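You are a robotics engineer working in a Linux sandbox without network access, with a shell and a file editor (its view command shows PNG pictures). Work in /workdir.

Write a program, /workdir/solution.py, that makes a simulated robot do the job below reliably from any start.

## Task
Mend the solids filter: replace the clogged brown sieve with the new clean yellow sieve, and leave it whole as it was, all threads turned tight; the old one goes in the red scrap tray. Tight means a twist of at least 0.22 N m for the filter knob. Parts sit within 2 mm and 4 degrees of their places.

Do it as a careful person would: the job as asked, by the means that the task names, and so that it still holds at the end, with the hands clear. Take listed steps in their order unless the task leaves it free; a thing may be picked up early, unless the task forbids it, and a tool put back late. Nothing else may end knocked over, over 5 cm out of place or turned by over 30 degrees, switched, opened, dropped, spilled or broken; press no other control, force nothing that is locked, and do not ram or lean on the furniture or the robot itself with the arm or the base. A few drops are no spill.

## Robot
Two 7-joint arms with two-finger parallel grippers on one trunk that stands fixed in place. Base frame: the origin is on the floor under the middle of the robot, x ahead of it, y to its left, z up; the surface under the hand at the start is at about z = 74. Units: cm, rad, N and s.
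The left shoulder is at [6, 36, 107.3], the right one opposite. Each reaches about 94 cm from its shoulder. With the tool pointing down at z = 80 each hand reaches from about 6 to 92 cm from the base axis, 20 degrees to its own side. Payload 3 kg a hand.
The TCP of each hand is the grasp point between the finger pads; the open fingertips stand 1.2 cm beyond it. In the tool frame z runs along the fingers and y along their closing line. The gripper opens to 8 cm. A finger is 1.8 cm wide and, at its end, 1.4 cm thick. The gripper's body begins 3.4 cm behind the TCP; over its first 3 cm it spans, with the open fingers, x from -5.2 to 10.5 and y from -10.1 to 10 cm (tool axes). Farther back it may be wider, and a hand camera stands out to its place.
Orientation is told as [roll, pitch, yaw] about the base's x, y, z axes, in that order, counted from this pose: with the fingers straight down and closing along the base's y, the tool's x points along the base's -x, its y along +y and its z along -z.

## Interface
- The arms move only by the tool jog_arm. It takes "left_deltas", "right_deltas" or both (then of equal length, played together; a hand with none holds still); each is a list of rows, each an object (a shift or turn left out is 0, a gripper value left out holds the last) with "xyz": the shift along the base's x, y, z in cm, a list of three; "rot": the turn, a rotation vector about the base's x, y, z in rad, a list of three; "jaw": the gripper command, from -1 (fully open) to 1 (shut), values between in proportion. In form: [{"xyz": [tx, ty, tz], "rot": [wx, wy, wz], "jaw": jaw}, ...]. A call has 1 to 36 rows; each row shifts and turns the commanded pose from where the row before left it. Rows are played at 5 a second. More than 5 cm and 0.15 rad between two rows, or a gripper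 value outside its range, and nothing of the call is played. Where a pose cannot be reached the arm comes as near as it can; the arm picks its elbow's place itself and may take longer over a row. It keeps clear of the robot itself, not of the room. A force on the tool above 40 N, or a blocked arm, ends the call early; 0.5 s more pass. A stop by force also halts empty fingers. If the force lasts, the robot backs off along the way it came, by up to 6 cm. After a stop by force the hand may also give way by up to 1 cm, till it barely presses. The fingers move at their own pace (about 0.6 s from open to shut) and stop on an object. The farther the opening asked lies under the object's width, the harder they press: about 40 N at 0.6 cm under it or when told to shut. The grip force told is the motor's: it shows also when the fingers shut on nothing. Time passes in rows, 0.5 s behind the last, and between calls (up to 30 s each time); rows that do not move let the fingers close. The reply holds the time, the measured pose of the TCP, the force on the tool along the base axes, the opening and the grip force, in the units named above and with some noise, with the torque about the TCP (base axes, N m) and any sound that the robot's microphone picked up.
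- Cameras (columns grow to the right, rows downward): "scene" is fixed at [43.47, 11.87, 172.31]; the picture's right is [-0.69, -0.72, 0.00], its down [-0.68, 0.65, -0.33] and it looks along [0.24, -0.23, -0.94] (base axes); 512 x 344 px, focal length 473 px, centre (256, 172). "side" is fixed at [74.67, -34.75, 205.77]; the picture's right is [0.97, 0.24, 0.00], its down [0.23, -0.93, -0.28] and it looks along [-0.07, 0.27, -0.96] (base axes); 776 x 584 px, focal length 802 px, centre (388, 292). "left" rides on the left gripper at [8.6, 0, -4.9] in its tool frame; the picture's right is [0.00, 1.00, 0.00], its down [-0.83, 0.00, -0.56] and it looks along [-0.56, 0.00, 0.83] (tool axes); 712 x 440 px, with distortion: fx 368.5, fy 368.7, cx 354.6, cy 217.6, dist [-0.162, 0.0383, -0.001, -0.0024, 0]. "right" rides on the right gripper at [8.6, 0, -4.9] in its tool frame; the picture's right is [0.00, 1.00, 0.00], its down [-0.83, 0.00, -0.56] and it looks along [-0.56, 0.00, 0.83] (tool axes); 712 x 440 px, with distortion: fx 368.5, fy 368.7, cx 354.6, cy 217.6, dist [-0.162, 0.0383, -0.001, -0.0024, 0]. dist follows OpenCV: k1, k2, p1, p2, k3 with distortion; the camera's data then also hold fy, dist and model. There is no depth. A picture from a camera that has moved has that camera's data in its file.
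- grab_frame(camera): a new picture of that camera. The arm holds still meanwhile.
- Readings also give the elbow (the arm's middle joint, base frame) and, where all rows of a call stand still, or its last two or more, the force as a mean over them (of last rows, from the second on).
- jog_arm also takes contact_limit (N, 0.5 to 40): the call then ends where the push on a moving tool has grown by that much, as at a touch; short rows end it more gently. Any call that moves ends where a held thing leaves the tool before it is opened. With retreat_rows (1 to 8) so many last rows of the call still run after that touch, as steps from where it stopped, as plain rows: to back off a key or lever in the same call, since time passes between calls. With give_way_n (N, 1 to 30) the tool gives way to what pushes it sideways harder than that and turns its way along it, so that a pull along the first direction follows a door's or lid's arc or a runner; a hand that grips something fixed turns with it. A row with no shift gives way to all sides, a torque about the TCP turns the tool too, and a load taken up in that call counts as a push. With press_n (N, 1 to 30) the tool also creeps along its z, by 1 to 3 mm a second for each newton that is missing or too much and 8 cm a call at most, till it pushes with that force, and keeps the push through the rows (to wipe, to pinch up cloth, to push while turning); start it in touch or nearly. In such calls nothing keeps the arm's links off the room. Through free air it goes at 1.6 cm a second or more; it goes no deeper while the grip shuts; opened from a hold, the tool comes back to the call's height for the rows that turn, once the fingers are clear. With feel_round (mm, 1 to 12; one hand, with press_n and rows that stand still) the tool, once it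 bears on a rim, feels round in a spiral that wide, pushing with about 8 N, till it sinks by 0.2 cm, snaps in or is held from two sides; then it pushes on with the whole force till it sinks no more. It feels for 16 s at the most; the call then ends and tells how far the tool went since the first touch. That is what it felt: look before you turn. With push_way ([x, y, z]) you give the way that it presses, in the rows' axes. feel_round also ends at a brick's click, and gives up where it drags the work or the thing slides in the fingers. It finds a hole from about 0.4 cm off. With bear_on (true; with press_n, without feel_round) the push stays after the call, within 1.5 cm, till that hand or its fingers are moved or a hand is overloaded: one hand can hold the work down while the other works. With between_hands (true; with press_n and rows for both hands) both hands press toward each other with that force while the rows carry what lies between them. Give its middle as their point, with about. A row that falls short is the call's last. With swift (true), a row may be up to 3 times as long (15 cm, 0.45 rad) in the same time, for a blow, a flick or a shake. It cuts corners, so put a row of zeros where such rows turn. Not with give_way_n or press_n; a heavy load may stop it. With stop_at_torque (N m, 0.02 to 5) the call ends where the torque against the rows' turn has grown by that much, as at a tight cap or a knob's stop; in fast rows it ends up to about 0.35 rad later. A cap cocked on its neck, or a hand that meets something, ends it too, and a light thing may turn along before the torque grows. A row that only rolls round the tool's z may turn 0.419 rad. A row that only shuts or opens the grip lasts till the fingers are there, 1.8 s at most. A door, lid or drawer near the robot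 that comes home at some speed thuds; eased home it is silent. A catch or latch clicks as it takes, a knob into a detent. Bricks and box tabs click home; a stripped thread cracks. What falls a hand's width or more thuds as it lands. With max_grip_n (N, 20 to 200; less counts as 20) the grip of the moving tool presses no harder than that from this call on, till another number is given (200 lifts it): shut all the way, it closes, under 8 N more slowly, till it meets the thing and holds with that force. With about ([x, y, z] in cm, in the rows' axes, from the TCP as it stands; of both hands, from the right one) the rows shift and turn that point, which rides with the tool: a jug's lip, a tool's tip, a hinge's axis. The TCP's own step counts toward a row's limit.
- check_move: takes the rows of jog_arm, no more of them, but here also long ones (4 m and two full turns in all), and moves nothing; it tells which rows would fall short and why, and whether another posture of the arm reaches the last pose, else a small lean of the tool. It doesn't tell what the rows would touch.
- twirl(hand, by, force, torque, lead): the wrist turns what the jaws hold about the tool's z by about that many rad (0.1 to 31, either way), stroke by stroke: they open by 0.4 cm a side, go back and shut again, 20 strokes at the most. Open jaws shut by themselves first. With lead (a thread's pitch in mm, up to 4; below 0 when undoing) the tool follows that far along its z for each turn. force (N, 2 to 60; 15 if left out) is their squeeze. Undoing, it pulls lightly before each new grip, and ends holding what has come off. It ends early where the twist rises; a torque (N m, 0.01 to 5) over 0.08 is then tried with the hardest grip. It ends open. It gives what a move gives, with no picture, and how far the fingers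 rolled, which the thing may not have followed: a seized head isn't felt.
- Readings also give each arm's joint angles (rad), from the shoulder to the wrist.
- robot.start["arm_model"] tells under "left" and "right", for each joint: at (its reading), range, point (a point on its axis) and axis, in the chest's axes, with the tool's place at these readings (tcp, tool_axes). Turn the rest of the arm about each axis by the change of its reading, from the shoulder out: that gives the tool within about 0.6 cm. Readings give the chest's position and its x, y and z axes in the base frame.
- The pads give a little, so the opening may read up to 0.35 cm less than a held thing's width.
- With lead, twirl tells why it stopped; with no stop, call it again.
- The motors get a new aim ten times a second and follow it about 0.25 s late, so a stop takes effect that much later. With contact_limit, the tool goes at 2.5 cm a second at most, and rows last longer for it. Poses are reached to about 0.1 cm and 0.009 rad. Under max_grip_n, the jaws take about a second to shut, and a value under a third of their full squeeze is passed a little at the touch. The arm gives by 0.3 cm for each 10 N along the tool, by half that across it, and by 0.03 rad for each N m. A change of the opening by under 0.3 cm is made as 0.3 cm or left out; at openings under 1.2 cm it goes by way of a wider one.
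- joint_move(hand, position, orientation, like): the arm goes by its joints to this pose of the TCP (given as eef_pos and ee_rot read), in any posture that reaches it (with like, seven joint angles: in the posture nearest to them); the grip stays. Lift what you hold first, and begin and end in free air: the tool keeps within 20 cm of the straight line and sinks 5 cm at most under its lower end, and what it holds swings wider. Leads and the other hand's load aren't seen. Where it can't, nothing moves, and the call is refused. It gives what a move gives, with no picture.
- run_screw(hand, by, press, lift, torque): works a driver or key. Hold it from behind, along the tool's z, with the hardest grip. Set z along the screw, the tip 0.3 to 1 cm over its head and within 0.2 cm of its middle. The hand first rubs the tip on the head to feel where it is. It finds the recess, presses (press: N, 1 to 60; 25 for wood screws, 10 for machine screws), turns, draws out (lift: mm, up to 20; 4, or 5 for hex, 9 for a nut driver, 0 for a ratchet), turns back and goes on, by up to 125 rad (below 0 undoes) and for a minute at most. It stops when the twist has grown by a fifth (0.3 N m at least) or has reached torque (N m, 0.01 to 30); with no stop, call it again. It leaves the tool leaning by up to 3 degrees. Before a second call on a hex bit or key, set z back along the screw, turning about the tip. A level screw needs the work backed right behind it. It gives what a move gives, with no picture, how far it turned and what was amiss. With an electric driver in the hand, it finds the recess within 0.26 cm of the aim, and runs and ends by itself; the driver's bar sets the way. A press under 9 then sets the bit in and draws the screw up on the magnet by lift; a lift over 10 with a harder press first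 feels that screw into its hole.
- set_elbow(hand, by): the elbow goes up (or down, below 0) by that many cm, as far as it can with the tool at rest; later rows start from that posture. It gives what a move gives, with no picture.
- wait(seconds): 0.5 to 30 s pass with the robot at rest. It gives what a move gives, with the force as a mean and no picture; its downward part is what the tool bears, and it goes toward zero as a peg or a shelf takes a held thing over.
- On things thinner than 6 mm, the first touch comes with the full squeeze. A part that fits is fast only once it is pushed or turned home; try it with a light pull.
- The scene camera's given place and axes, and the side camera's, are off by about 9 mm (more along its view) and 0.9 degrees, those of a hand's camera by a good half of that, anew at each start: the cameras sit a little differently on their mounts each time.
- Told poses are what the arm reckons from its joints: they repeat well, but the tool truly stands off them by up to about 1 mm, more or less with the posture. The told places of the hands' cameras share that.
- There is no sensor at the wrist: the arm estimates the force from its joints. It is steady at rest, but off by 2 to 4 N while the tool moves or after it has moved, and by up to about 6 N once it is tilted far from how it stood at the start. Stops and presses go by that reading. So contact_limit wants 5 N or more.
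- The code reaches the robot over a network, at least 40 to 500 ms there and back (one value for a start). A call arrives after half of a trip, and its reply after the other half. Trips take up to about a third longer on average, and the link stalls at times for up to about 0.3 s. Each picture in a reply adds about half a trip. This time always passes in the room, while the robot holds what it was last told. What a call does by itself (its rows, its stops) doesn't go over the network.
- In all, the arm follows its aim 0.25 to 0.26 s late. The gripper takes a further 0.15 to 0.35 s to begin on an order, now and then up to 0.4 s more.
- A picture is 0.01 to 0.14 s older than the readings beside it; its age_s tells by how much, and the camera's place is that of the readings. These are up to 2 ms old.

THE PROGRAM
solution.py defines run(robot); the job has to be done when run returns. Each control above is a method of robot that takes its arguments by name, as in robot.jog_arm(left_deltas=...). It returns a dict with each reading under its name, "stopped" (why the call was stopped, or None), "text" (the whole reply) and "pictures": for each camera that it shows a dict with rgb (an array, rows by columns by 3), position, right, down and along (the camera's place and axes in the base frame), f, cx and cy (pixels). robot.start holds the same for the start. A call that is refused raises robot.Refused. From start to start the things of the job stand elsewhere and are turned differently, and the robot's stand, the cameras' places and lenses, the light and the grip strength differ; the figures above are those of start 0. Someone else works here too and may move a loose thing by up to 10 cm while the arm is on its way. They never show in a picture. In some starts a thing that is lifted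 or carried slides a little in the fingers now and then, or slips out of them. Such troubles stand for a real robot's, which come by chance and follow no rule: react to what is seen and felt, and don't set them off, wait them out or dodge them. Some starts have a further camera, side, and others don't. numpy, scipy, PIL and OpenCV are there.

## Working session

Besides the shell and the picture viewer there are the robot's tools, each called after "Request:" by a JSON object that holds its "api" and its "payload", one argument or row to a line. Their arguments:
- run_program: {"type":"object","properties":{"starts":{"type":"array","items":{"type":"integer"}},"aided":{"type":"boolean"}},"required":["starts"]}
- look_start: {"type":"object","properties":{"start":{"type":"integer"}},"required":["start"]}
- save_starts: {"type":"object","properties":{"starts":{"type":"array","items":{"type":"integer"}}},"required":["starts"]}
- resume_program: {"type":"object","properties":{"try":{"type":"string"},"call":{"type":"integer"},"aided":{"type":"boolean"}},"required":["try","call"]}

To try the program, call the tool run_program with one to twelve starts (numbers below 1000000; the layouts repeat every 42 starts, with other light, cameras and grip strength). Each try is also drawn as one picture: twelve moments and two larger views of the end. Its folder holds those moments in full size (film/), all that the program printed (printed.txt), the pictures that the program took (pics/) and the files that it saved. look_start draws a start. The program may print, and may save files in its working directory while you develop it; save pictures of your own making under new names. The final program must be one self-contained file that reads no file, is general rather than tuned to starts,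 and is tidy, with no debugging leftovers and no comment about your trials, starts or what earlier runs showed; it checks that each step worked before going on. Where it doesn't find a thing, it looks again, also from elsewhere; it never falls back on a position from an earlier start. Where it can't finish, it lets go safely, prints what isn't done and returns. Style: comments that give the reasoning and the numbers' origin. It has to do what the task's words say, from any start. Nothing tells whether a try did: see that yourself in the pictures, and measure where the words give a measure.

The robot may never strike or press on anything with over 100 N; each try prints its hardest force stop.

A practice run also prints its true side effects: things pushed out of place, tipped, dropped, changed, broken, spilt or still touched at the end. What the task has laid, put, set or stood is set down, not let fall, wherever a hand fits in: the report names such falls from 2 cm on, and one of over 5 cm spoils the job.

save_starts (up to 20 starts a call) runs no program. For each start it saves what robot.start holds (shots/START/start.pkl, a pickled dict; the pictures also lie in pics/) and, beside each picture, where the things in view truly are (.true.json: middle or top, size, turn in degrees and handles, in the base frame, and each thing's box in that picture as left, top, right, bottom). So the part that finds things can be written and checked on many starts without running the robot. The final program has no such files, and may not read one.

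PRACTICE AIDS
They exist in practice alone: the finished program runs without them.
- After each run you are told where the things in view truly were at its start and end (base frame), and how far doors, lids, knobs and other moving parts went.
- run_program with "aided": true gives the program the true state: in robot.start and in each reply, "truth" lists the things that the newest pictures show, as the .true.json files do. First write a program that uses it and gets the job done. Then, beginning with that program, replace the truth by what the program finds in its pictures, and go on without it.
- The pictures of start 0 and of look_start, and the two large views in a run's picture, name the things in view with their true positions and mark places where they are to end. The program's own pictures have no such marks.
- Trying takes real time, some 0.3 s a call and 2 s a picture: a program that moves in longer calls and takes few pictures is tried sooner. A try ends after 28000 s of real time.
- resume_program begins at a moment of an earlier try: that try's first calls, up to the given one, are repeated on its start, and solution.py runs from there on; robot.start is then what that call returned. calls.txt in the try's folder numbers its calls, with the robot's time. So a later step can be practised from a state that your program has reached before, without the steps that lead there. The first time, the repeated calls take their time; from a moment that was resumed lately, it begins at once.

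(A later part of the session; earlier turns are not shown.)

Request:
{"api": "run_program", "payload": {
  "starts": [0,2,3,4],
  "aided": true
}}

```text
start 0: the program crashed; ended at 186 s after 115 calls; force stops 0; side effects: none; picture: runs/013_start0/film.png
truly, at the start (base frame, cm): clean yellow sieve middle [58.2, 18.1, 77.4], turned -152.0 degrees; blue baffle middle [68.1, -1.5, 83.1], turned -90.0 degrees; clear filter lid middle [68.1, -1.5, 84.5], turned -90.0 degrees; filter knob middle [68.1, -1.5, 87.0], turned -90.0 degrees; clogged brown sieve middle [68.1, -1.5, 79.8], turned -90.0 degrees; filter scrap top [65.6, -25.0, 75.4], turned -90.0 degrees; red scrap tray middle [65.6, -25.0, 76.5], turned -90.0 degrees; solids filter bowl middle [68.1, -1.5, 81.2], turned -90.0 degrees
truly, at the end (base frame, cm): clean yellow sieve middle [58.2, 18.1, 77.4], turned -151.0 degrees; blue baffle middle [68.1, -1.5, 83.1], turned -89.0 degrees; clear filter lid middle [53.7, -12.9, 75.7], turned -112.0 degrees; filter knob middle [46.1, -1.5, 74.8], turned 98.0 degrees; clogged brown sieve middle [68.1, -1.5, 79.8], turned -89.0 degrees; filter scrap top [65.6, -25.0, 75.4], turned -90.0 degrees; red scrap tray middle [65.6, -25.0, 76.5], turned -90.0 degrees; solids filter bowl middle [68.1, -1.5, 81.2], turned -89.0 degrees; work board middle [71.1, -1.5, 74.8], turned -90.0 degrees

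 167.1 #103       TRUE filter knob [46.1, -1.5, 74.8] 98.0 0
 167.1 #103    search view103 bowl with its lid [68.04 -1.47 74.92] 0.80 0.02 -> <[68.04 -1.51 74.93] y0.000 t0.000> s0.81 
 167.1 #103    search view103 lid [68.04 -1.51 82.82] 0.30 0.30 -> <[68.02 -1.52 82.82] y0.000 t0.000> s0.66 
 167.1 #103   seated view103 lid -> <[68.02 -1.52 82.82] y0.000 t0.000> 
 174.9 #109    line_up <[68.04 -1.51 88.19] y0.000 t0.000> 0.07 -> None | at [68.0, -1.51, 88.23] [0.0, -0.003, 0.001] F[-1.3, 1.5, -0.2] T[-0.09, -0.1, 0.04] w4.7
 177.2 #110    feel_to 86.02 0.30 7 -> False | at [68.0, -1.5, 85.94] [-0.001, -0.003, 0.001] F[-1.1, 2.5, -0.1] T[-0.2, -0.23, 0.0] w4.7
 179.0 #111    shut -> None | at [68.01, -1.5, 85.96] [0.0, -0.003, 0.001] F[-1.0, 2.5, 0.1] T[-0.22, -0.17, 0.01] w2.97
 179.0 #111   close_on right lid <[68.04 -1.51 82.82] y0.000 t0.000> <[68.04 -1.51 86.02] y0.000 t0.000> -> True 
 179.0 #111   > draw_off right
 182.1 #112    feel_to 91.62 0.50 20 -> False | at [68.01, -1.53, 91.59] [-0.001, -0.003, 0.001] F[0.1, 2.5, -0.3] T[-0.3, 0.07, -0.07] w2.97
 182.1 #112  > park right
 185.8 #115   !! jog_arm ['heard: thud', 'stopped in row 6 (right hand): the held thing left the tool; the commanded pose is now the measured one']
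Traceback (most recent call last):
  File "solution.py", line 1115, in run
    t0 = time.time(); _run(_Spy(robot)); print('real s', round(time.time() - t0), 'sim s', _clock[0])
                      ~~~~^^^^^^^^^^^^^
  File "solution.py", line 1029, in run
    J.take_off_rod(main, part); J.park(main)
                                ~~~~~~^^^^^^
  File "solution.py", line 1065, in g
    try: r = f(*a, **k)
             ~^^^^^^^^^
  File "solution.py", line 920, in park
    view = self.look_at(hand, spot, 21)
  File "solution.py", line 695, in look_at
    self.travel(hand, goal, None if hand.load else OPEN)
    ~~~~~~~~~~~^^^^^^^^^^^^^^^^^^^^^^^^^^^^^^^^^^^^^^^^^
  File "solution.py", line 674, in travel
    hand.go(goal, opening=opening)
    ~~~~~~~^^^^^^^^^^^^^^^^^^^^^^^
  File "solution.py", line 547, in go
    stopped = self.jog(rows)
  File "solution.py", line 516, in jog
    stopped = self.note(self.robot.jog_arm(**deltas, **options))
  File "solution.py", line 510, in note
    raise Slipped
<run_path>.Slipped

start 2: the program crashed; ended at 60 s after 47 calls; force stops 0; side effects: none; picture: runs/013_start2/film.png
truly, at the start (base frame, cm): clean yellow sieve middle [75.7, 30.2, 77.4], turned -90.0 degrees; blue baffle middle [78.1, -1.5, 83.1], turned -90.0 degrees; clear filter lid middle [78.1, -1.5, 84.5], turned -90.0 degrees; filter knob middle [78.1, -1.5, 87.0], turned -90.0 degrees; clogged brown sieve middle [78.1, -1.5, 79.8], turned -90.0 degrees; filter scrap top [75.6, -25.0, 75.4], turned -90.0 degrees; red scrap tray middle [75.6, -25.0, 76.5], turned -90.0 degrees; solids filter bowl middle [78.1, -1.5, 81.2], turned -90.0 degrees; work board middle [81.1, -1.5, 74.8], turned -90.0 degrees
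truly, at the end (base frame, cm): clean yellow sieve middle [75.7, 30.2, 77.4], turned -90.0 degrees; blue baffle middle [78.1, -1.5, 83.1], turned -90.0 degrees; clear filter lid middle [78.1, -1.5, 84.5], turned -90.0 degrees; filter knob middle [78.1, -1.5, 87.1], turned -166.0 degrees; clogged brown sieve middle [78.1, -1.5, 79.8], turned -90.0 degrees; filter scrap top [75.6, -25.0, 75.4], turned -90.0 degrees; solids filter bowl middle [78.1, -1.5, 81.2], turned -90.0 degrees; work board middle [81.1, -1.5, 74.8], turned -90.0 degrees; red scrap tray middle [75.6, -25.0, 76.5], turned -90.0 degrees; leaflet middle [108.1, -1.5, 87.3], turned -90.0 degrees
<[78.14 -1.52 75.  ] y0.264 t0.000> s0.90 6 [ 8.803  0.086 -6.293]
  27.5 #25   > unscrew right
  27.5 #25    > sight_filter right 10.00
  37.2 #31     search view31 filter [78.14 -1.52 75.  ] 0.80 0.02 -> <[78.11 -1.52 74.99] y0.264 t0.000> s0.88 
  40.2 #33    roll 1.40 -> None | at [78.15, -1.54, 90.5] [0.0, -0.01, -1.405] F[0.8, -0.4, 0.4] T[0.07, -0.14, -0.01] w5.31
  44.0 #37    line_up <[78.11 -1.52 89.5 ] y0.000 t0.000> -> None | at [78.11, -1.5, 89.51] [0.0, 0.002, -1.407] F[-0.2, 1.0, -0.1] T[-0.09, -0.14, 0.11] w5.31
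  45.8 #38    feel_to 87.50 0.40 8 -> False | at [78.11, -1.51, 87.52] [0.0, 0.0, -1.407] F[-0.2, -0.1, 0.8] T[0.08, -0.12, 0.16] w5.31
  47.4 #39    shut -> None | at [78.13, -1.51, 87.54] [0.0, 0.002, -1.407] F[0.0, -0.2, 0.8] T[0.13, -0.4, 0.15] w3.89
  50.6 #40    roll -5.18 -> None | at [78.14, -1.52, 87.62] [-0.002, 0.0, -2.506] F[0.5, -0.3, 1.9] T[0.08, -0.09, 0.03] w3.65
  54.8 #42    roll 5.04 -> None | at [78.12, -1.57, 87.57] [0.002, 0.004, -1.269] F[0.2, 0.1, 0.1] T[0.09, -0.13, 0.04] w5.16
Traceback (most recent call last):
  File "solution.py", line 1115, in run
    t0 = time.time(); _run(_Spy(robot)); print('real s', round(time.time() - t0), 'sim s', _clock[0])
                      ~~~~^^^^^^^^^^^^^
  File "solution.py", line 1027, in run
    J.unscrew(main); J.park(main)
    ~~~~~~~~~^^^^^^
  File "solution.py", line 1065, in g
    try: r = f(*a, **k)
             ~^^^^^^^^^
  File "solution.py", line 1017, in unscrew
    hand.line_up(Pose((*grip.p[:2], z), attitude(heading_of(hand.pose.R))), 0.08)
    ~~~~~~~~~~~~^^^^^^^^^^^^^^^^^^^^^^^^^^^^^^^^^^^^^^^^^^^^^^^^^^^^^^^^^^^^^^^^^
  File "solution.py", line 1067, in g
    if not enter: _log(name, *map(_fmt, a[1:] if owner else a), '->', _fmt(r), extra(*a) if extra else '')
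                  ~~~~^^^^^^^^^^^^^^^^^^^^^^^^^^^^^^^^^^^^^^^^^^^^^^^^^^^^^^^^^^^^^^^^^^^^^^^^^^^^^^^^^^^^
  File "solution.py", line 1047, in _fmt
    if isinstance(v, Pose): return f'<{v.p.round(2)} y{v.yaw:.3f} t{min(v.tilt, math.pi - v.tilt):.3f}>'
                                                                        ^^^^^^
  File "solution.py", line 68, in tilt
    return math.acos(min(1.0, self.R[2, 2]))
           ~~~~~~~~~^^^^^^^^^^^^^^^^^^^^^^^^
ValueError: math domain error

start 3: the program ran to its end; ended at 441 s after 331 calls; force stops 0; side effects: filter knob is still touched; picture: runs/013_start3/film.png
truly, at the start (base frame, cm): clean yellow sieve middle [74.3, 4.9, 77.4], turned -147.0 degrees; blue baffle middle [78.1, -11.5, 83.1], turned -90.0 degrees; clear filter lid middle [78.1, -11.5, 84.5], turned -90.0 degrees; filter knob middle [78.1, -11.5, 87.0], turned -90.0 degrees; clogged brown sieve middle [78.1, -11.5, 79.8], turned -90.0 degrees; filter scrap top [75.6, -35.0, 75.4], turned -90.0 degrees; red scrap tray middle [75.6, -35.0, 76.5], turned -90.0 degrees
truly, at the end (base frame, cm): clean yellow sieve middle [78.1, -11.5, 79.8], turned -156.0 degrees; blue baffle middle [78.1, -11.5, 83.1], turned -89.0 degrees; clear filter lid middle [78.1, -11.5, 84.5], turned -90.0 degrees; filter knob middle [78.0, -11.5, 96.9], turned 168.0 degrees; clogged brown sieve middle [76.0, -35.0, 77.8], turned -111.0 degrees; filter scrap top [75.6, -35.0, 75.4], turned -90.0 degrees; solids filter bowl middle [78.1, -11.5, 81.2], turned -89.0 degrees; work board middle [81.1, -11.5, 74.8], turned -90.0 degrees; red scrap tray middle [75.6, -35.0, 76.5], turned -90.0 degrees; leaflet middle [108.1, -11.5, 87.3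], turned -90.0 degrees; waiting room door middle [-0.1, 58.2, 104.2], turned to 0.0 degrees (shut 0.0, open 100.0)
truly, parts that move: waiting room door turns from 0 (shut) to 100 (open) degrees: 0 at the start, 0 to 0 on the way, 0 at the end
 407.1 #302        TRUE clear filter lid [78.2, -11.5, 90.1] -89.0 2
 407.1 #302    see_past_load right -> view302 grasp [0.112 0.016 3.145] part <[ 78.13 -11.57  88.47] y-0.000 t0.007> up [-0.005  0.004] s0.66
 408.2 #303    line_up <[ 78.11 -11.54  89.89] y-0.464 t0.025> -> None | at [78.1, -11.52, 89.96] [-0.005, -0.025, -0.005] F[-1.2, 1.6, -2.0] T[-0.19, -0.26, -0.1] w2.95
 411.4 #304    feel_to 88.69 0.10 6 -> False | at [78.12, -11.48, 88.55] [-0.007, -0.025, -0.005] F[-1.2, 2.0, 0.0] T[-0.25, -0.42, 0.01] w2.95
 413.4 #305   feel_to 86.34 0.35 8 -> False | at [78.14, -11.49, 86.36] [-0.007, -0.025, -0.005] F[-0.9, 0.7, -1.0] T[-0.12, -0.26, -0.14] w2.95
 415.6 #306   feel_to 85.74 0.10 5 -> True | at [78.15, -11.51, 86.07] [-0.005, -0.023, -0.005] F[-0.3, 0.8, -0.1] T[-0.1, -0.12, -0.09] w2.95
 418.4 #308  > sight_filter right 10
 421.0 #312      TRUE clear filter lid [78.1, -11.5, 84.5] -90.0 0
 421.0 #312   search view312 bowl with its lid [ 78.08 -11.54  74.94] 0.80 0.02 -> <[ 78.12 -11.52  74.95] y0.000 t0.000> s0.80 
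 421.0 #312   search view312 lid [ 78.12 -11.52  82.84] 0.30 0.30 -> <[ 78.09 -11.52  82.86] y0.000 t0.000> s0.66 
 421.0 #312  seated view312 lid -> <[ 78.09 -11.52  82.86] y0.000 t0.000> 
 421.0 #312  > take_loose right knob
 421.0 #312   > locate right knob 0.00 [73.94,74.94]
 426.1 #318    search view318 knob [ 56.1  -11.54  73.94] 12.80 0.40 -> <[ 56.11 -11.52  74.05] y0.049 t0.000> s0.90 
 429.4 #322   search view322 knob [ 56.17 -11.52  73.94] 1.50 0.40 -> <[ 56.24 -11.54  73.93] y0.048 t0.000> s0.92 
 430.6 #323    line_up <[ 56.23 -11.54  78.69] y0.000 t0.000> 0.07 -> None | at [56.27, -11.56, 78.68] [-0.002, 0.0, 0.002] F[0.4, 1.0, -1.4] T[-0.12, -0.02, -0.15] w6.19
 433.6 #324    feel_to 75.24 0.30 7 -> False | at [56.26, -11.52, 75.22] [0.0, 0.0, 0.003] F[-1.5, 1.9, 3.2] T[-0.21, -0.13, 0.01] w6.19
 435.4 #325    shut -> None | at [56.26, -11.53, 75.22] [0.0, 0.0, 0.003] F[-1.0, 1.8, 1.6] T[-0.31, -0.14, 0.0] w3.84
 435.4 #325   close_on right knob <[ 56.23 -11.54  73.94] y0.049 t0.000> <[ 56.23 -11.54  75.24] y0.000 t0.000> -> True 
 436.6 #326  > sight_filter right
 441.1 #331       TRUE filter knob [78.0, -11.5, 96.9] 168.0 0
 441.1 #331   see_past_load right -> view331 grasp [ 0.173 -0.002  1.184] part <[ 77.96 -11.47  96.16] y0.044 t0.011> up [ 0.011 -0.002] s0.90
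 441.1 #331   search view331 bowl with its lid [ 78.12 -11.52  74.94] 0.80 0.02 -> <[ 78.11 -11.5   74.95] y0.000 t0.000> s0.87 
real s 435 sim s 441.1

start 4: the program crashed; ended at 196 s after 118 calls; force stops 0; side effects: none; picture: runs/013_start4/film.png
truly, at the start (base frame, cm): clean yellow sieve middle [85.0, 27.1, 77.4], turned -125.0 degrees; blue baffle middle [78.1, 3.5, 83.1], turned -90.0 degrees; clear filter lid middle [78.1, 3.5, 84.5], turned -90.0 degrees; filter knob middle [78.1, 3.5, 87.0], turned -90.0 degrees; clogged brown sieve middle [78.1, 3.5, 79.8], turned -90.0 degrees; filter scrap top [75.6, -20.0, 75.4], turned -90.0 degrees; red scrap tray middle [75.6, -20.0, 76.5], turned -90.0 degrees
truly, at the end (base frame, cm): clean yellow sieve middle [85.0, 27.1, 77.4], turned -125.0 degrees; blue baffle middle [78.1, 3.4, 83.1], turned -89.0 degrees; clear filter lid middle [78.0, 3.5, 84.5], turned -89.0 degrees; filter knob middle [56.2, 3.5, 74.8], turned -34.0 degrees; clogged brown sieve middle [78.1, 3.5, 79.8], turned -89.0 degrees; filter scrap top [75.6, -20.0, 75.4], turned -90.0 degrees; solids filter bowl middle [78.1, 3.5, 81.2], turned -89.0 degrees; work board middle [81.1, 3.5, 74.8], turned -90.0 degrees; red scrap tray middle [75.6, -20.0, 76.5], turned -90.0 degrees; leaflet middle [108.1, 3.5, 87.3], turned -90.0 degrees
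3.5, 74.8] -34.0 0
 183.8 #111    search view111 bowl with its lid [78.09  3.46 74.98] 0.80 0.02 -> <[78.08  3.44 74.99] y0.000 t0.000> s0.81 
 183.8 #111    search view111 lid [78.08  3.44 82.88] 0.30 0.30 -> <[78.06  3.45 82.86] y0.000 t0.000> s0.70 
 183.8 #111   seated view111 lid -> <[78.06  3.45 82.86] y0.000 t0.000> 
 189.2 #115    line_up <[78.08  3.44 88.35] y0.000 t0.000> 0.07 -> None | at [78.09, 3.42, 88.44] [0.003, -0.002, 0.0] F[-1.3, -1.1, -0.2] T[0.1, -0.06, 0.15] w4.75
 191.6 #116    feel_to 86.08 0.30 7 -> False | at [78.05, 3.44, 86.08] [0.003, 0.0, 0.0] F[0.5, -1.2, 0.4] T[0.2, 0.06, 0.04] w4.75
 193.5 #117    shut -> None | at [78.04, 3.45, 86.08] [0.003, 0.0, 0.0] F[0.2, -1.1, 0.3] T[0.21, 0.02, 0.05] w2.96
 193.5 #117   close_on left lid <[78.08  3.44 82.88] y0.000 t0.000> <[78.08  3.44 86.08] y0.000 t0.000> -> True 
 193.5 #117   > draw_off left
 195.6 #118     !! jog_arm ['stopped in row 8 (left hand): the held thing left the tool; the commanded pose is now the measured one']
Traceback (most recent call last):
  File "solution.py", line 1115, in run
    t0 = time.time(); _run(_Spy(robot)); print('real s', round(time.time() - t0), 'sim s', _clock[0])
                      ~~~~^^^^^^^^^^^^^
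  File "solution.py", line 1029, in run
    J.take_off_rod(main, part); J.park(main)
    ~~~~~~~~~~~~~~^^^^^^^^^^^^
  File "solution.py", line 1065, in g
    try: r = f(*a, **k)
             ~^^^^^^^^^
  File "solution.py", line 880, in take_off_rod
    self.draw_off(hand)
    ~~~~~~~~~~~~~^^^^^^
  File "solution.py", line 1065, in g
    try: r = f(*a, **k)
             ~^^^^^^^^^
  File "solution.py", line 886, in draw_off
    if hand.feel_to(self.board + ROD_TOP + 1.0 + part.grip, 0.5, 20):
       ~~~~~~~~~~~~^^^^^^^^^^^^^^^^^^^^^^^^^^^^^^^^^^^^^^^^^^^^^^^^^
  File "solution.py", line 1065, in g
    try: r = f(*a, **k)
             ~^^^^^^^^^
  File "solution.py", line 576, in feel_to
    return bool(self.jog([{'xyz': [0, 0, way / count]}] * count, contact_limit=force))
                ~~~~~~~~^^^^^^^^^^^^^^^^^^^^^^^^^^^^^^^^^^^^^^^^^^^^^^^^^^^^^^^^^^^^^
  File "solution.py", line 516, in jog
    stopped = self.note(self.robot.jog_arm(**deltas, **options))
  File "solution.py", line 510, in note
    raise Slipped
<run_path>.Slipped
```

```bash
cd /workdir && ls && wc -l src/* dev.py && cat src/a_vision.py
```

```text
ba.py
body.py
dev.py
geo.py
geo0.pkl
lib.py
mont.py
pics
runs
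rv.py
shots
solution.py
src
start0
t10.py
t11.py
t12.py
t2.py
t3.py
t4.py
t5.py
t6.py
t7.py
t8.py
t9.py
tr.py
v
  413 src/a_vision.py
  184 src/b_hand.py
  421 src/c_job.py
   21 src/d_exp.py
   76 dev.py
 1115 total
"""Change the sieve of the solids filter.

The filter is a stack on a threaded rod: sieve, baffle, lid, knob. It is taken
apart from the top, the brown sieve is set into the scrap tray, the yellow one
goes onto the rod, and the stack is built up again and screwed tight.

Everything is found in the hand cameras' pictures by fitting the edges of the
parts. Lengths are in cm, angles in rad, forces in N.
"""
import copy
import math
from collections import namedtuple

import cv2
import numpy as np
from scipy.spatial.transform import Rotation

UP = np.array([0.0, 0.0, 1.0])


class Unfinished(Exception):
    """The job cannot be carried on."""


# --------------------------------------------------------------------- poses

def turn(vector):
    return Rotation.from_rotvec(vector).as_matrix()


def turn_vector(matrix):
    return Rotation.from_matrix(matrix).as_rotvec()


def wrap(angle, period=2 * math.pi):
    return (angle + period / 2) % period - period / 2


def apart(a, b):
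    """Distance as seen from above."""
    return math.hypot(a[0] - b[0], a[1] - b[1])


class Pose:
    """A place p and the axes R of a thing; called, it carries points along."""

    def __init__(self, p, R=np.eye(3)):
        self.p, self.R = np.array(p, float), R

    def __call__(self, points):
        return points @ self.R.T + self.p

    def __matmul__(self, other):
        return Pose(self(other.p), self.R @ other.R)

    def inverse(self):
        return Pose(-self.p @ self.R, self.R.T)

    def nudged(self, step):
        return Pose(self.p + step[:3], turn(step[3:]) @ self.R)

    @property
    def yaw(self):
        return math.atan2(self.R[1, 0] - self.R[0, 1], self.R[0, 0] + self.R[1, 1])

    @property
    def tilt(self):
        return math.acos(min(1.0, self.R[2, 2]))


def upright(p, yaw=0.0):
    return Pose(p, turn(yaw * UP))


# -------------------------------------------------------------------- shapes
# An edge has a hue: the mix of red, green and blue that is stronger on its
# inner side than on its outer one. Bare metal mirrors its surroundings, so its
# edges may go either way.

LIGHT = np.array([1.0, 1.0, 1.0]) / 3
DARK = -LIGHT
YELLOW = np.array([0.5, 0.5, -1.0])
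BROWN = np.array([0.0, 1.0, -1.0])
BLUE = np.array([-1.0, 0.0, 1.0])
CYAN = np.array([0.0, 0.5, 0.5])
RED = np.array([1.0, -0.5, -0.5])
EITHER = np.zeros(3)

# Some edges only stand out on the side that faces the camera, or away from it.
NEAR, FAR, ALL = 1, -1, 0


def ring(radius, z, hue, side=ALL, lobes=0, depth=0.0):
    """Points, tangents, outward normals, hues and sides of a level circle."""
    count = 96 if lobes else int(np.clip(24 * radius, 18, 72))
    angle = np.arange(count) * 2 * math.pi / count
    out = np.stack([np.cos(angle), np.sin(angle), np.zeros(count)], 1)
    r = (radius + depth * np.cos(lobes * angle))[:, None]
    along = np.cross(UP, out) - out * (depth * lobes * np.sin(lobes * angle))[:, None] / r
    return out * r + z * UP, along, out, np.tile(hue, (count, 1)), np.full(count, side)


def bar(start, end, out, hue, side=ALL, count=8):
    """The same for a straight edge."""
    along = np.subtract(end, start) / math.dist(start, end)
    rows = [np.tile(np.asarray(v, float), (count, 1)) for v in (along, out, hue)]
    return np.linspace(start, end, count), *rows, np.full(count, side)


def copies(edge, *matrices):
    """A straight edge, turned or mirrored by each of the matrices."""
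    return [(*(v @ m.T for v in edge[:3]), *edge[3:]) for m in matrices]


class Shape:
    """The edges of a thing, with its foot at the origin.

    solids are tubes (inner radius, outer radius, bottom, top) that hide what
    lies behind them; period is the turn after which it looks the same again.
    """

    def __init__(self, name, edges, solids=(), period=0.0):
        self.name, self.solids, self.period = name, solids, period
        self.at, self.along, self.out, self.hue, self.side = map(np.concatenate, zip(*edges))

    def seen_from(self, eye):
        """Which edge points show from a place given in the shape's own axes."""
        sight = eye - self.at
        shown = self.side * np.sum(sight * self.out, 1) >= 0
        sight /= np.linalg.norm(sight, axis=1, keepdims=True)
        ray = self.at[:, None] + sight[:, None] * np.arange(0.15, 12, 0.1)[:, None]
        r, z = np.hypot(ray[..., 0], ray[..., 1]), ray[..., 2]
        for inner, outer, bottom, top in self.solids:
            shown &= ~((r > inner) & (r < outer) & (z > bottom) & (z < top)).any(1)
        return shown


# The sizes below were measured on the parts, in close views from several sides.
ROD_TOP = 12.5  # above the filter's foot
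QUARTERS = [turn(k * math.pi / 2 * UP) for k in range(4)]
BOWL_SOLIDS = [(4.4, 4.8, 0, 8.35), (0, 0.5, 0, ROD_TOP)]
BOWL_RIM = ring(5.02, 8.38, DARK, FAR)
THROUGH_LID = [BOWL_RIM, ring(5.16, 8.5, LIGHT, NEAR), ring(3.08, 7.5, -BLUE),
               ring(1.48, 9.77, -BLUE, NEAR)]
BOSS_SOLID = (0, 1.45, 9.8, 11.17)


def knob_outline(foot):
    return [ring(1.93, foot + 1.6, DARK, FAR, 12, 0.048),
            ring(1.93, foot + 0.59, DARK, NEAR, 12, 0.048)]


def sieve(name, hue, outside):
    return Shape(name,
                 [ring(3.99, 2.62, outside), ring(3.67, 2.62, -hue), ring(1.09, 4.8, hue),
                  ring(0.43, 4.8, -hue), ring(3.98, 0.14, outside, NEAR)],
                 [(3.72, 3.96, 0, 2.58), (0.5, 1.06, 0, 4.77)])


# The open bowl shows its rim with the black sealing ring in it.
OPEN_BOWL = Shape('open bowl',
                  [BOWL_RIM, ring(4.8, 8.53, DARK, NEAR), ring(4.55, 8.53, LIGHT),
                   ring(4.28, 8.38, DARK)], BOWL_SOLIDS)
LIDDED_BOWL = Shape('bowl with its lid', THROUGH_LID + [ring(1.48, 11.2, EITHER)],
                    BOWL_SOLIDS + [BOSS_SOLID])
WHOLE_FILTER = Shape('filter', THROUGH_LID + knob_outline(11.19),
                     BOWL_SOLIDS + [BOSS_SOLID, (0, 1.85, 11.85, 12.76)], math.pi / 6)
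KNOB_SHAPE = Shape('knob', knob_outline(0) + [ring(0.41, 1.6, DARK)],
             [(0.5, 1.7, 0.62, 1.57)], math.pi / 6)
LID_SHAPE = Shape('lid',
            [ring(5.16, 1.5, CYAN, FAR), ring(5.16, 0.67, CYAN, NEAR), ring(1.475, 3.3, EITHER),
             ring(1.475, 1.85, EITHER, NEAR), ring(0.44, 3.3, DARK)],
            [(0.5, 1.45, 1.88, 3.27)])
BAFFLE_SHAPE = Shape('baffle',
               [ring(4.08, 0.29, BLUE, FAR), ring(4.08, 0.22, BLUE, NEAR), ring(3.08, 0.26, -BLUE),
                ring(1.18, 1.8, CYAN), ring(0.435, 1.8, -CYAN)]
               + copies(bar((1.5, 0.4, 0.26), (2.8, 0.4, 0.26), (0, 1, 0), BLUE), *QUARTERS)
               + copies(bar((1.5, -0.4, 0.26), (2.8, -0.4, 0.26), (0, -1, 0), BLUE), *QUARTERS),
               [(0.5, 1.15, 0, 1.77)], math.pi / 2)
NEW_SIEVE_SHAPE = sieve('yellow sieve', YELLOW, YELLOW)
OLD_SIEVE_SHAPE = sieve('brown sieve', LIGHT, EITHER)
TRAY = Shape('scrap tray',
             [edge for z, side in ((2.9, FAR), (0.3, NEAR)) for edge in
              copies(bar((6.5, -6, z), (6.5, 6, z), (1, 0, 0), RED, side, 20), *QUARTERS[::2])
              + copies(bar((-5, 7.5, z), (5, 7.5, z), (0, 1, 0), RED, side, 20), *QUARTERS[::2])],
             period=math.pi)

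BOTH_FINGERS = np.eye(3), np.diag([1.0, -1.0, 1.0])


def pads(opening):
    """The outline of the dark finger pads that faces the camera, in tool axes."""
    y = opening / 2
    edges = [bar((0.85, y + 0.3, 0.958), (0.85, y + 0.85, 0.958), (0, 0, 1), DARK),
             bar((0.87, y + 0.945, 0.9), (0.9, y + 0.941, -0.3), (0, 1, 0), DARK),
             bar((0.6, y + 0.818, -0.6), (-0.6, y + 0.818, -0.6), (0, 1, 0), DARK),
             bar((-0.9, y + 0.3, -0.557), (-0.9, y + 0.8, -0.557), (-1, 0, 0), DARK)]
    return Shape('pads', [one for edge in edges for one in copies(edge, *BOTH_FINGERS)])


def finger_blocks(opening):
    """Corners of blocks that enclose the fingers: pad, shank and root."""
    outlines = [[(-0.1, 1.3), (1.5, 1.3), (1.5, -0.75), (-0.1, -0.75)],
                [(0.7, -0.3), (1.5, -0.3), (2.8, -2.4), (1.2, -2.4)],
                [(0.0, -2.4), (2.8, -2.4), (2.8, -3.4), (0.0, -3.4)]]
    return [np.array([(x, opening / 2 + y, z) for x in (-1.05, 1.05) for y, z in outline]) @ mirror
            for outline in outlines for mirror in BOTH_FINGERS]


# -------------------------------------------------------------------- seeing

class View:
    """A hand camera's picture, with where the tool was when it was taken."""

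    def __init__(self, picture, tool, opening, mount):
        self.lens = picture
        self.rgb = cv2.GaussianBlur(np.asarray(picture['rgb'], np.float32), (0, 0), 0.8)
        self.tool, self.opening, self.mount = tool, opening, mount
        self.blocks = [tool(block) for block in finger_blocks(opening)]

    @property
    def camera(self):
        return self.tool @ self.mount

    def project(self, points, mount=None):
        camera = self.tool @ (mount or self.mount)
        local = (points - camera.p) @ camera.R
        depth = np.maximum(local[..., 2], 0.1)
        x, y = local[..., 0] / depth, local[..., 1] / depth
        k1, k2, p1, p2, k3 = self.lens['dist']
        r2 = x * x + y * y
        radial = 1 + r2 * (k1 + r2 * (k2 + r2 * k3))
        u = x * radial + 2 * p1 * x * y + p2 * (r2 + 2 * x * x)
        v = y * radial + 2 * p2 * x * y + p1 * (r2 + 2 * y * y)
        return np.stack([self.lens['f'] * u + self.lens['cx'],
                         self.lens['fy'] * v + self.lens['cy']], -1)

    def clear_pixels(self, fingers=False):
        """Where the room is seen: off the border, the fingers and what they hold."""
        clear = np.ones(self.rgb.shape[:2], np.uint8)
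        for block in [] if fingers else self.blocks:
            corners = np.clip(self.project(block), -1e4, 1e4).astype(np.int32)
            cv2.fillConvexPoly(clear, cv2.convexHull(corners), 0)
        return cv2.erode(clear, np.ones((7, 7)), borderValue=0) > 0

    def outline(self, points, along, out):
        """Pixels of edge points, and the outward normals there."""
        pixel = self.project(points)
        normal = (self.project(points + 0.02 * along) - pixel)[..., ::-1] * (1, -1)
        outward = np.sum((self.project(points + 0.02 * out) - pixel) * normal, -1, keepdims=True)
        length = np.linalg.norm(normal, axis=-1, keepdims=True) + 1e-9
        return pixel, normal * np.sign(outward) / length


def pick_pixels(image, pixel):
    u = np.clip(pixel[..., 0] + 0.5, 0, image.shape[1] - 1).astype(int)
    v = np.clip(pixel[..., 1] + 0.5, 0, image.shape[0] - 1).astype(int)
    return image[v, u]


def grid(centre, radius, step):
    """Level places within a radius of the centre."""
    line = np.arange(-radius, radius + step / 2, step)
    offsets = np.array([(x, y, 0) for x in line for y in line])
    return offsets[np.linalg.norm(offsets, axis=1) <= radius] + centre


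def scan(view, shape, places, turns, step):
    """Score from -1 to 1 of the shape in each turn (rows) and place (columns).

    An edge point counts where the picture changes across it in the right hue
    and direction. Faint and strong edges count alike from about 8 grey levels
    on, so that a strong foreign edge cannot outweigh a whole faint outline.
    """
    eye = view.camera.p
    pixels_per_step = step * view.lens['f'] / np.linalg.norm(places.mean(0) - eye)
    blur = max(1.0, 0.45 * pixels_per_step)
    smooth = cv2.GaussianBlur(view.rgb, (0, 0), blur)
    slope = np.stack(np.gradient(smooth, axis=(1, 0)), 2) * 2.5 * blur
    clear = view.clear_pixels(shape.name == 'pads')
    some = slice(None, None, 1 + len(shape.at) // 130)
    either = ~shape.hue[some].any(1)
    hue = np.where(either[:, None], LIGHT, shape.hue[some])
    scores = []
    for R in turns:
        at, along, out = (v[some] @ R.T for v in (shape.at, shape.along, shape.out))
        for chunk in np.array_split(places, 1 + len(places) // 500):
            points = chunk[:, None] + at
            facing = shape.side[some] * np.sum((eye - points) * out, -1) >= 0
            pixel, normal = view.outline(points, along, out)
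            change = np.einsum('mnac,nc->mna', pick_pixels(slope, pixel), hue)
            agree = -np.sum(change * normal, -1) / np.sqrt(np.sum(change ** 2, -1) + 16)
            agree = np.where(either, np.abs(agree), agree) ** 3
            seen = facing & pick_pixels(clear, pixel)
            scores.append((agree * seen).sum(1) / np.maximum(seen.sum(1), 0.6 * facing.sum(1)))
    return np.concatenate(scores).reshape(len(turns), -1)


Match = namedtuple('Match', 'points pixel normal weight')


def match_edges(view, shape, pose, reach):
    """For each edge point that shows, the picture's best edge within reach pixels."""
    points = pose(shape.at)
    pixel, normal = view.outline(points, shape.along @ pose.R.T, shape.out @ pose.R.T)
    shown = shape.seen_from(pose.inverse()(view.camera.p))
    shown &= pick_pixels(view.clear_pixels(shape.name == 'pads'), pixel)
    points, pixel, normal, hue = points[shown], pixel[shown], normal[shown], shape.hue[shown]
    if not shown.any():
        return Match(points, pixel, normal, np.zeros(0))

    # Colour profiles across the edge in half pixels, each five pixels broad.
    steps = np.arange(-reach - 1, reach + 1.1, 0.5)
    profile = 0
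    for aside in range(-2, 3):
        middle = pixel + aside * normal[:, ::-1] * (1, -1)
        where = (middle[:, None] + steps[:, None] * normal[:, None]).astype(np.float32)
        profile = profile + cv2.remap(view.rgb, where, None, cv2.INTER_LINEAR,
                                      borderMode=cv2.BORDER_REPLICATE) / 5
    jump, steps = profile[:, :-4] - profile[:, 4:], steps[2:-2]
    strength = np.where(hue.any(1)[:, None], np.einsum('nsc,nc->ns', jump, hue),
                        np.linalg.norm(jump, axis=2) / math.sqrt(3))

    # The peak, preferring near ones, refined by a parabola through three samples.
    peak = np.argmax(strength * np.exp(-0.25 * (steps / reach) ** 2), 1)
    inner = np.clip(peak, 1, len(steps) - 2)
    before, top, after = (strength[np.arange(len(peak)), inner + k] for k in (-1, 0, 1))
    bend = np.minimum(before - 2 * top + after, -1e-6)
    offset = steps[inner] + 0.5 * np.clip((before - after) / (2 * bend), -1, 1)
    # Grain makes steps of up to 3 grey levels; from 13 on an edge is beyond doubt.
    weight = np.where(peak == inner, np.clip((top - 3) / 10, 0, 1), 0)
    return Match(points, pixel + offset[:, None] * normal, normal, weight)


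Fit = namedtuple('Fit', 'pose support')


def fit(views, shape, pose, spread, reaches=(6, 4, 3, 2, 2), mount_spread=None):
    """Move the shape onto the edges in the views (robust least squares).

    spread is how far each of the three shifts and three turns may be off
    beforehand. With mount_spread, the camera's seat on the hand is fitted
    along, held also by the finger pads, and is left in the views. The support
    is the share of edge points that end within a pixel of a real edge.
    """
    mount = views[0].mount
    spread = np.concatenate([spread, np.zeros(6) if mount_spread is None else mount_spread])
    free = np.flatnonzero(spread)
    state = np.zeros(12)
    for reach in reaches:
        now = pose.nudged(state[:6])
        terms = [(view, match_edges(view, shape, now, reach), True) for view in views]
        if mount_spread is not None:
            terms += [(view, match_edges(view, pads(view.opening), view.tool, reach), False)
                      for view in views]
        weight = np.concatenate([found.weight for _, found, _ in terms])

        def misses(x):
            shift, seat = pose.nudged(x[:6]) @ now.inverse(), mount.nudged(x[6:])
            return np.concatenate([
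                np.sum((view.project(shift(found.points) if moves else found.points, seat)
                        - found.pixel) * found.normal, 1) for view, found, moves in terms])

        for _ in range(3):
            miss = misses(state)
            slope = np.stack([misses(state + 1e-4 * np.eye(12)[k]) - miss for k in free], 1) / 1e-4
            weighted = slope.T * weight ** 2 / (1 + (4 * miss / reach) ** 2)
            prior = spread[free] ** -2.0
            state[free] -= np.linalg.solve(weighted @ slope + np.diag(prior),
                                           weighted @ miss + prior * state[free])
        if mount_spread is not None:
            for view in views:
                view.mount = mount.nudged(state[6:])
    good = (np.abs(misses(state)) < 1) & (weight > 0.1)
    return Fit(pose.nudged(state[:6]), good.sum() / max(len(good), 0.25 * len(shape.at)))


def search(view, shape, centre, radius, slack=0.15):
    """The best fit of the shape standing upright within a radius of the centre.

    slack is how far the height of its foot may differ from the centre's.
    """
    step = 0.5 if shape is TRAY else 0.3 if radius > 15 else 0.2
    places = grid(centre, radius, step)
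    yaws = np.arange(0, shape.period or 1, min(shape.period / 6, 0.1) or 1)
    turns = [turn(yaw * UP) for yaw in yaws]
    # Only the tray's outline changes much with its turn.
    scores = scan(view, shape, places, turns if shape is TRAY else turns[:1], step).max(0)
    spread = 1, 1, slack, 0, 0, 0.2 * bool(shape.period)
    best = Fit(Pose(centre), 0.0)
    for _ in range(3):
        place = places[np.argmax(scores)]
        scores[np.linalg.norm(places - place, axis=1) < 1.0] = -1
        yaw = yaws[np.argmax(scan(view, shape, place[None], turns, step))]
        found = fit([view], shape, upright(place, yaw), spread)
        best = max(best, found, key=lambda f: f.support)
    return best


def mount_by_pads(view):
    """The camera's seat, shifted to where the finger pads look as they do in the view."""
    shifts = np.concatenate([grid(z * UP, 1.8, 0.12) for z in np.arange(-2.2, 2.3, 0.14)])
    scores = scan(view, pads(view.opening), view.tool(-shifts), [view.tool.R], 0.12)
    return Pose(view.mount.p + shifts[np.argmax(scores)], view.mount.R)


def is_bare(view, centre, radius):
    """Whether a patch of the table is in sight and free of edges."""
    pixel = view.project(grid(centre, radius, 0.08))
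    seen = pick_pixels(view.clear_pixels(), pixel)
    smooth = cv2.GaussianBlur(view.rgb, (0, 0), 1.2)
    slope = np.hypot(*np.gradient(smooth, axis=(0, 1))).max(2)
    return seen.mean() > 0.5 and np.mean(pick_pixels(slope, pixel)[seen] > 3.5) < 0.01
```

```bash
cd /workdir && cat src/b_hand.py
```

```text
# --------------------------------------------------------------------- hands

FINGERS_DOWN = np.diag([-1.0, 1.0, -1.0])
OPEN = 8.0
SQUEEZE = 30       # ample for these light parts, and for the knob's twist
ROW_SHIFT = 4.5    # just under the limits of a row: 5 cm, 0.15 rad, 0.419 rad in a pure roll
ROW_TURN = 0.145
ROW_ROLL = 0.41

Load = namedtuple('Load', 'part width grasp')  # grasp: the part's pose in tool axes


class Slipped(Exception):
    """What a hand held has left its fingers."""


def attitude(heading, lean=0.0):
    """Tool axes for fingers that lean from straight down; leaning lifts the camera's side."""
    return turn(heading * UP) @ turn((0, lean, 0)) @ FINGERS_DOWN


def heading_of(R):
    return math.atan2(-R[0, 1], R[1, 1])


def swing_between(a, b):
    """The shortest turn vector that takes direction a to direction b."""
    axis = np.cross(a, b)
    return axis * math.atan2(np.linalg.norm(axis), a @ b) / (np.linalg.norm(axis) + 1e-12)


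def camera_axes(picture):
    return turn(turn_vector(np.stack([picture[k] for k in ('right', 'down', 'along')], 1)))


def raised(pose, by):
    return Pose(pose.p + by * UP, pose.R)


def hand_hull(opening):
    """Points about 1 cm apart through the fingers, palm, cable box and camera."""
    boxes = [((-0.9, 0.9), (opening / 2, opening / 2 + 1.4), (-1.0, 1.2)),
             ((-1.0, 1.0), (opening / 2, opening / 2 + 2.8), (-3.4, -1.0)),
             ((-2.0, 2.0), (0, 10.2), (-6.4, -3.4)),
             ((-3.5, 3.5), (0, 10.2), (-12.0, -6.4)),
             ((-5.2, 10.5), (0, 3.0), (-9.0, -3.4))]
    half = np.concatenate([
        np.stack(np.meshgrid(*(np.linspace(a, b, math.ceil(b - a) + 1) for a, b in box)), -1)
        .reshape(-1, 3) for box in boxes])
    return np.concatenate([half @ mirror for mirror in BOTH_FINGERS])


class Hand:
    """One arm with its gripper and camera."""

    def __init__(self, robot, name):
        self.robot, self.name, self.reading = robot, name, robot.start
        arm = robot.start['arm_model'][name]
        self.shoulder = np.add(robot.start['chest position'], arm['point'][0])
        self.wrist_range = np.array(arm['range'][6])
        self.wrist_sense = np.sign(np.dot(arm['axis'][6], arm['tool_axes'][2]))
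        self.load = None
        self.calibrated = False

        # The camera sits up to 1.5 cm off its told seat; the pads show how.
        picture = robot.start['pictures'][name]
        self.mount = self.pose.inverse() @ Pose(picture['position'], camera_axes(picture))
        self.told_axes = self.mount.R
        self.view = View(picture, self.pose, self.opening, self.mount)
        self.mount = self.view.mount = mount_by_pads(self.view)

    @property
    def pose(self):
        R = Rotation.from_euler('xyz', self.reading[self.name + '_ee_rot']).as_matrix()
        return Pose(self.reading[self.name + '_eef_pos'], R @ FINGERS_DOWN)

    @property
    def opening(self):
        return self.reading[self.name + '_grip_width']

    @property
    def roll_room(self):
        """The least and the greatest roll about the tool's z that the wrist has left."""
        angle = self.reading[self.name + '_joint angles'][6]
        return np.sort((self.wrist_range - angle) * self.wrist_sense)

    def facing(self, place):
        """The heading at which a lean brings the wrist towards the shoulder."""
        return math.atan2(self.shoulder[1] - place[1], self.shoulder[0] - place[0])

    def note(self, reading):
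        """Keep a reply; returns why its call was stopped, if it was."""
        self.reading = reading
        if self.load and self.opening < self.load.width - 0.6:
            raise Slipped
        return reading['stopped']

    def jog(self, rows, **options):
        for first in range(0, len(rows), 36):
            deltas = {self.name + '_deltas': rows[first:first + 36]}
            stopped = self.note(self.robot.jog_arm(**deltas, **options))
            if stopped:
                return stopped
        return None

    def rows_to(self, goal, step=ROW_SHIFT):
        """A straight way to the goal, rolling the way round that the wrist allows."""
        start = self.pose
        swing = swing_between(start.R[:, 2], goal.R[:, 2])
        roll = Pose(goal.p, (turn(swing) @ start.R).T @ goal.R).yaw
        if abs(roll) > 0.5:
            middle = self.roll_room.mean()
            roll = middle + wrap(roll - middle)
        shift = goal.p - start.p
        count = max(1, math.ceil(np.linalg.norm(shift) / step),
                    math.ceil((np.linalg.norm(swing) + abs(roll)) / ROW_TURN))
        axes = [turn(swing * t) @ start.R @ turn(roll * t * UP) for t in np.linspace(0, 1, count + 1)]
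        return [{'xyz': (shift / count).tolist(), 'rot': turn_vector(b @ a.T).tolist()}
                for a, b in zip(axes, axes[1:])]

    def reaches(self, goal, rise=0.0):
        """Whether the arm gets to the goal by way of a point so far above it."""
        rows = self.rows_to(raised(goal, rise), 15)[:35] + [{'xyz': [0, 0, -rise]}]
        return 'fall short' not in self.robot.check_move(**{self.name + '_deltas': rows})['text']

    def go(self, goal, step=ROW_SHIFT, opening=None):
        """A move through free air, which has to arrive."""
        for _ in range(2):
            rows = self.rows_to(goal, step)
            if opening is not None:
                rows[0]['jaw'] = 1 - 2 * opening / OPEN
            stopped = self.jog(rows)
            if stopped:
                raise Unfinished(f'the {self.name} hand was stopped on its way: {stopped}')
            miss = self.pose.inverse() @ goal
            if np.linalg.norm(miss.p) < 0.6 and np.linalg.norm(turn_vector(miss.R)) < 0.05:
                return
        raise Unfinished(f'the {self.name} hand does not reach {goal.p.round(1)}')

    def line_up(self, goal, within=0.035):
        """Get onto the goal more closely than the arm's usual 0.1 cm.

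        The arm ignores the smallest steps, so each correction rides on a short hop.
        """
        self.go(goal, 2.0)
        for _ in range(6):
            shift, twist = goal.p - self.pose.p, turn_vector(goal.R @ self.pose.R.T)
            if np.linalg.norm(shift[:2]) < within and np.linalg.norm(twist) < 0.006:
                return
            self.jog([{'xyz': (0.8 * shift + 0.3 * UP).tolist(), 'rot': (0.8 * twist).tolist()},
                      {'xyz': [0, 0, -0.3]}])

    def feel_to(self, z, step, force):
        """Straight up or down to a height, or till a touch; returns whether it touched.

        The arm stops 0.25 s late and gives 0.03 cm per N, so each 0.1 cm of a
        step adds about 4 N to the touch.
        """
        way = z - self.pose.p[2]
        count = max(1, math.ceil(abs(way) / step))
        return bool(self.jog([{'xyz': [0, 0, way / count]}] * count, contact_limit=force))

    def roll(self, angle, step=ROW_ROLL, **options):
        """Turn about the tool's z; positive is clockwise, seen from above."""
        count = max(1, math.ceil(abs(angle) / step))
        return self.jog([{'rot': (self.pose.R[:, 2] * angle / count).tolist()}] * count, **options)

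    def shut(self):
        self.jog([{'jaw': 1}], max_grip_n=SQUEEZE)

    def open(self, opening):
        self.load = None
        self.jog([{'jaw': 1 - 2 * opening / OPEN}])

    def look(self):
        """A picture once the arm has settled."""
        self.note(self.robot.wait(seconds=0.5))
        picture = self.robot.grab_frame(camera=self.name)['pictures'][self.name]
        # The camera's axes are told more finely than the tool's.
        tool = Pose(self.pose.p, camera_axes(picture) @ self.told_axes.T)
        self.view = View(picture, tool, self.opening, self.mount)
        return self.view
```

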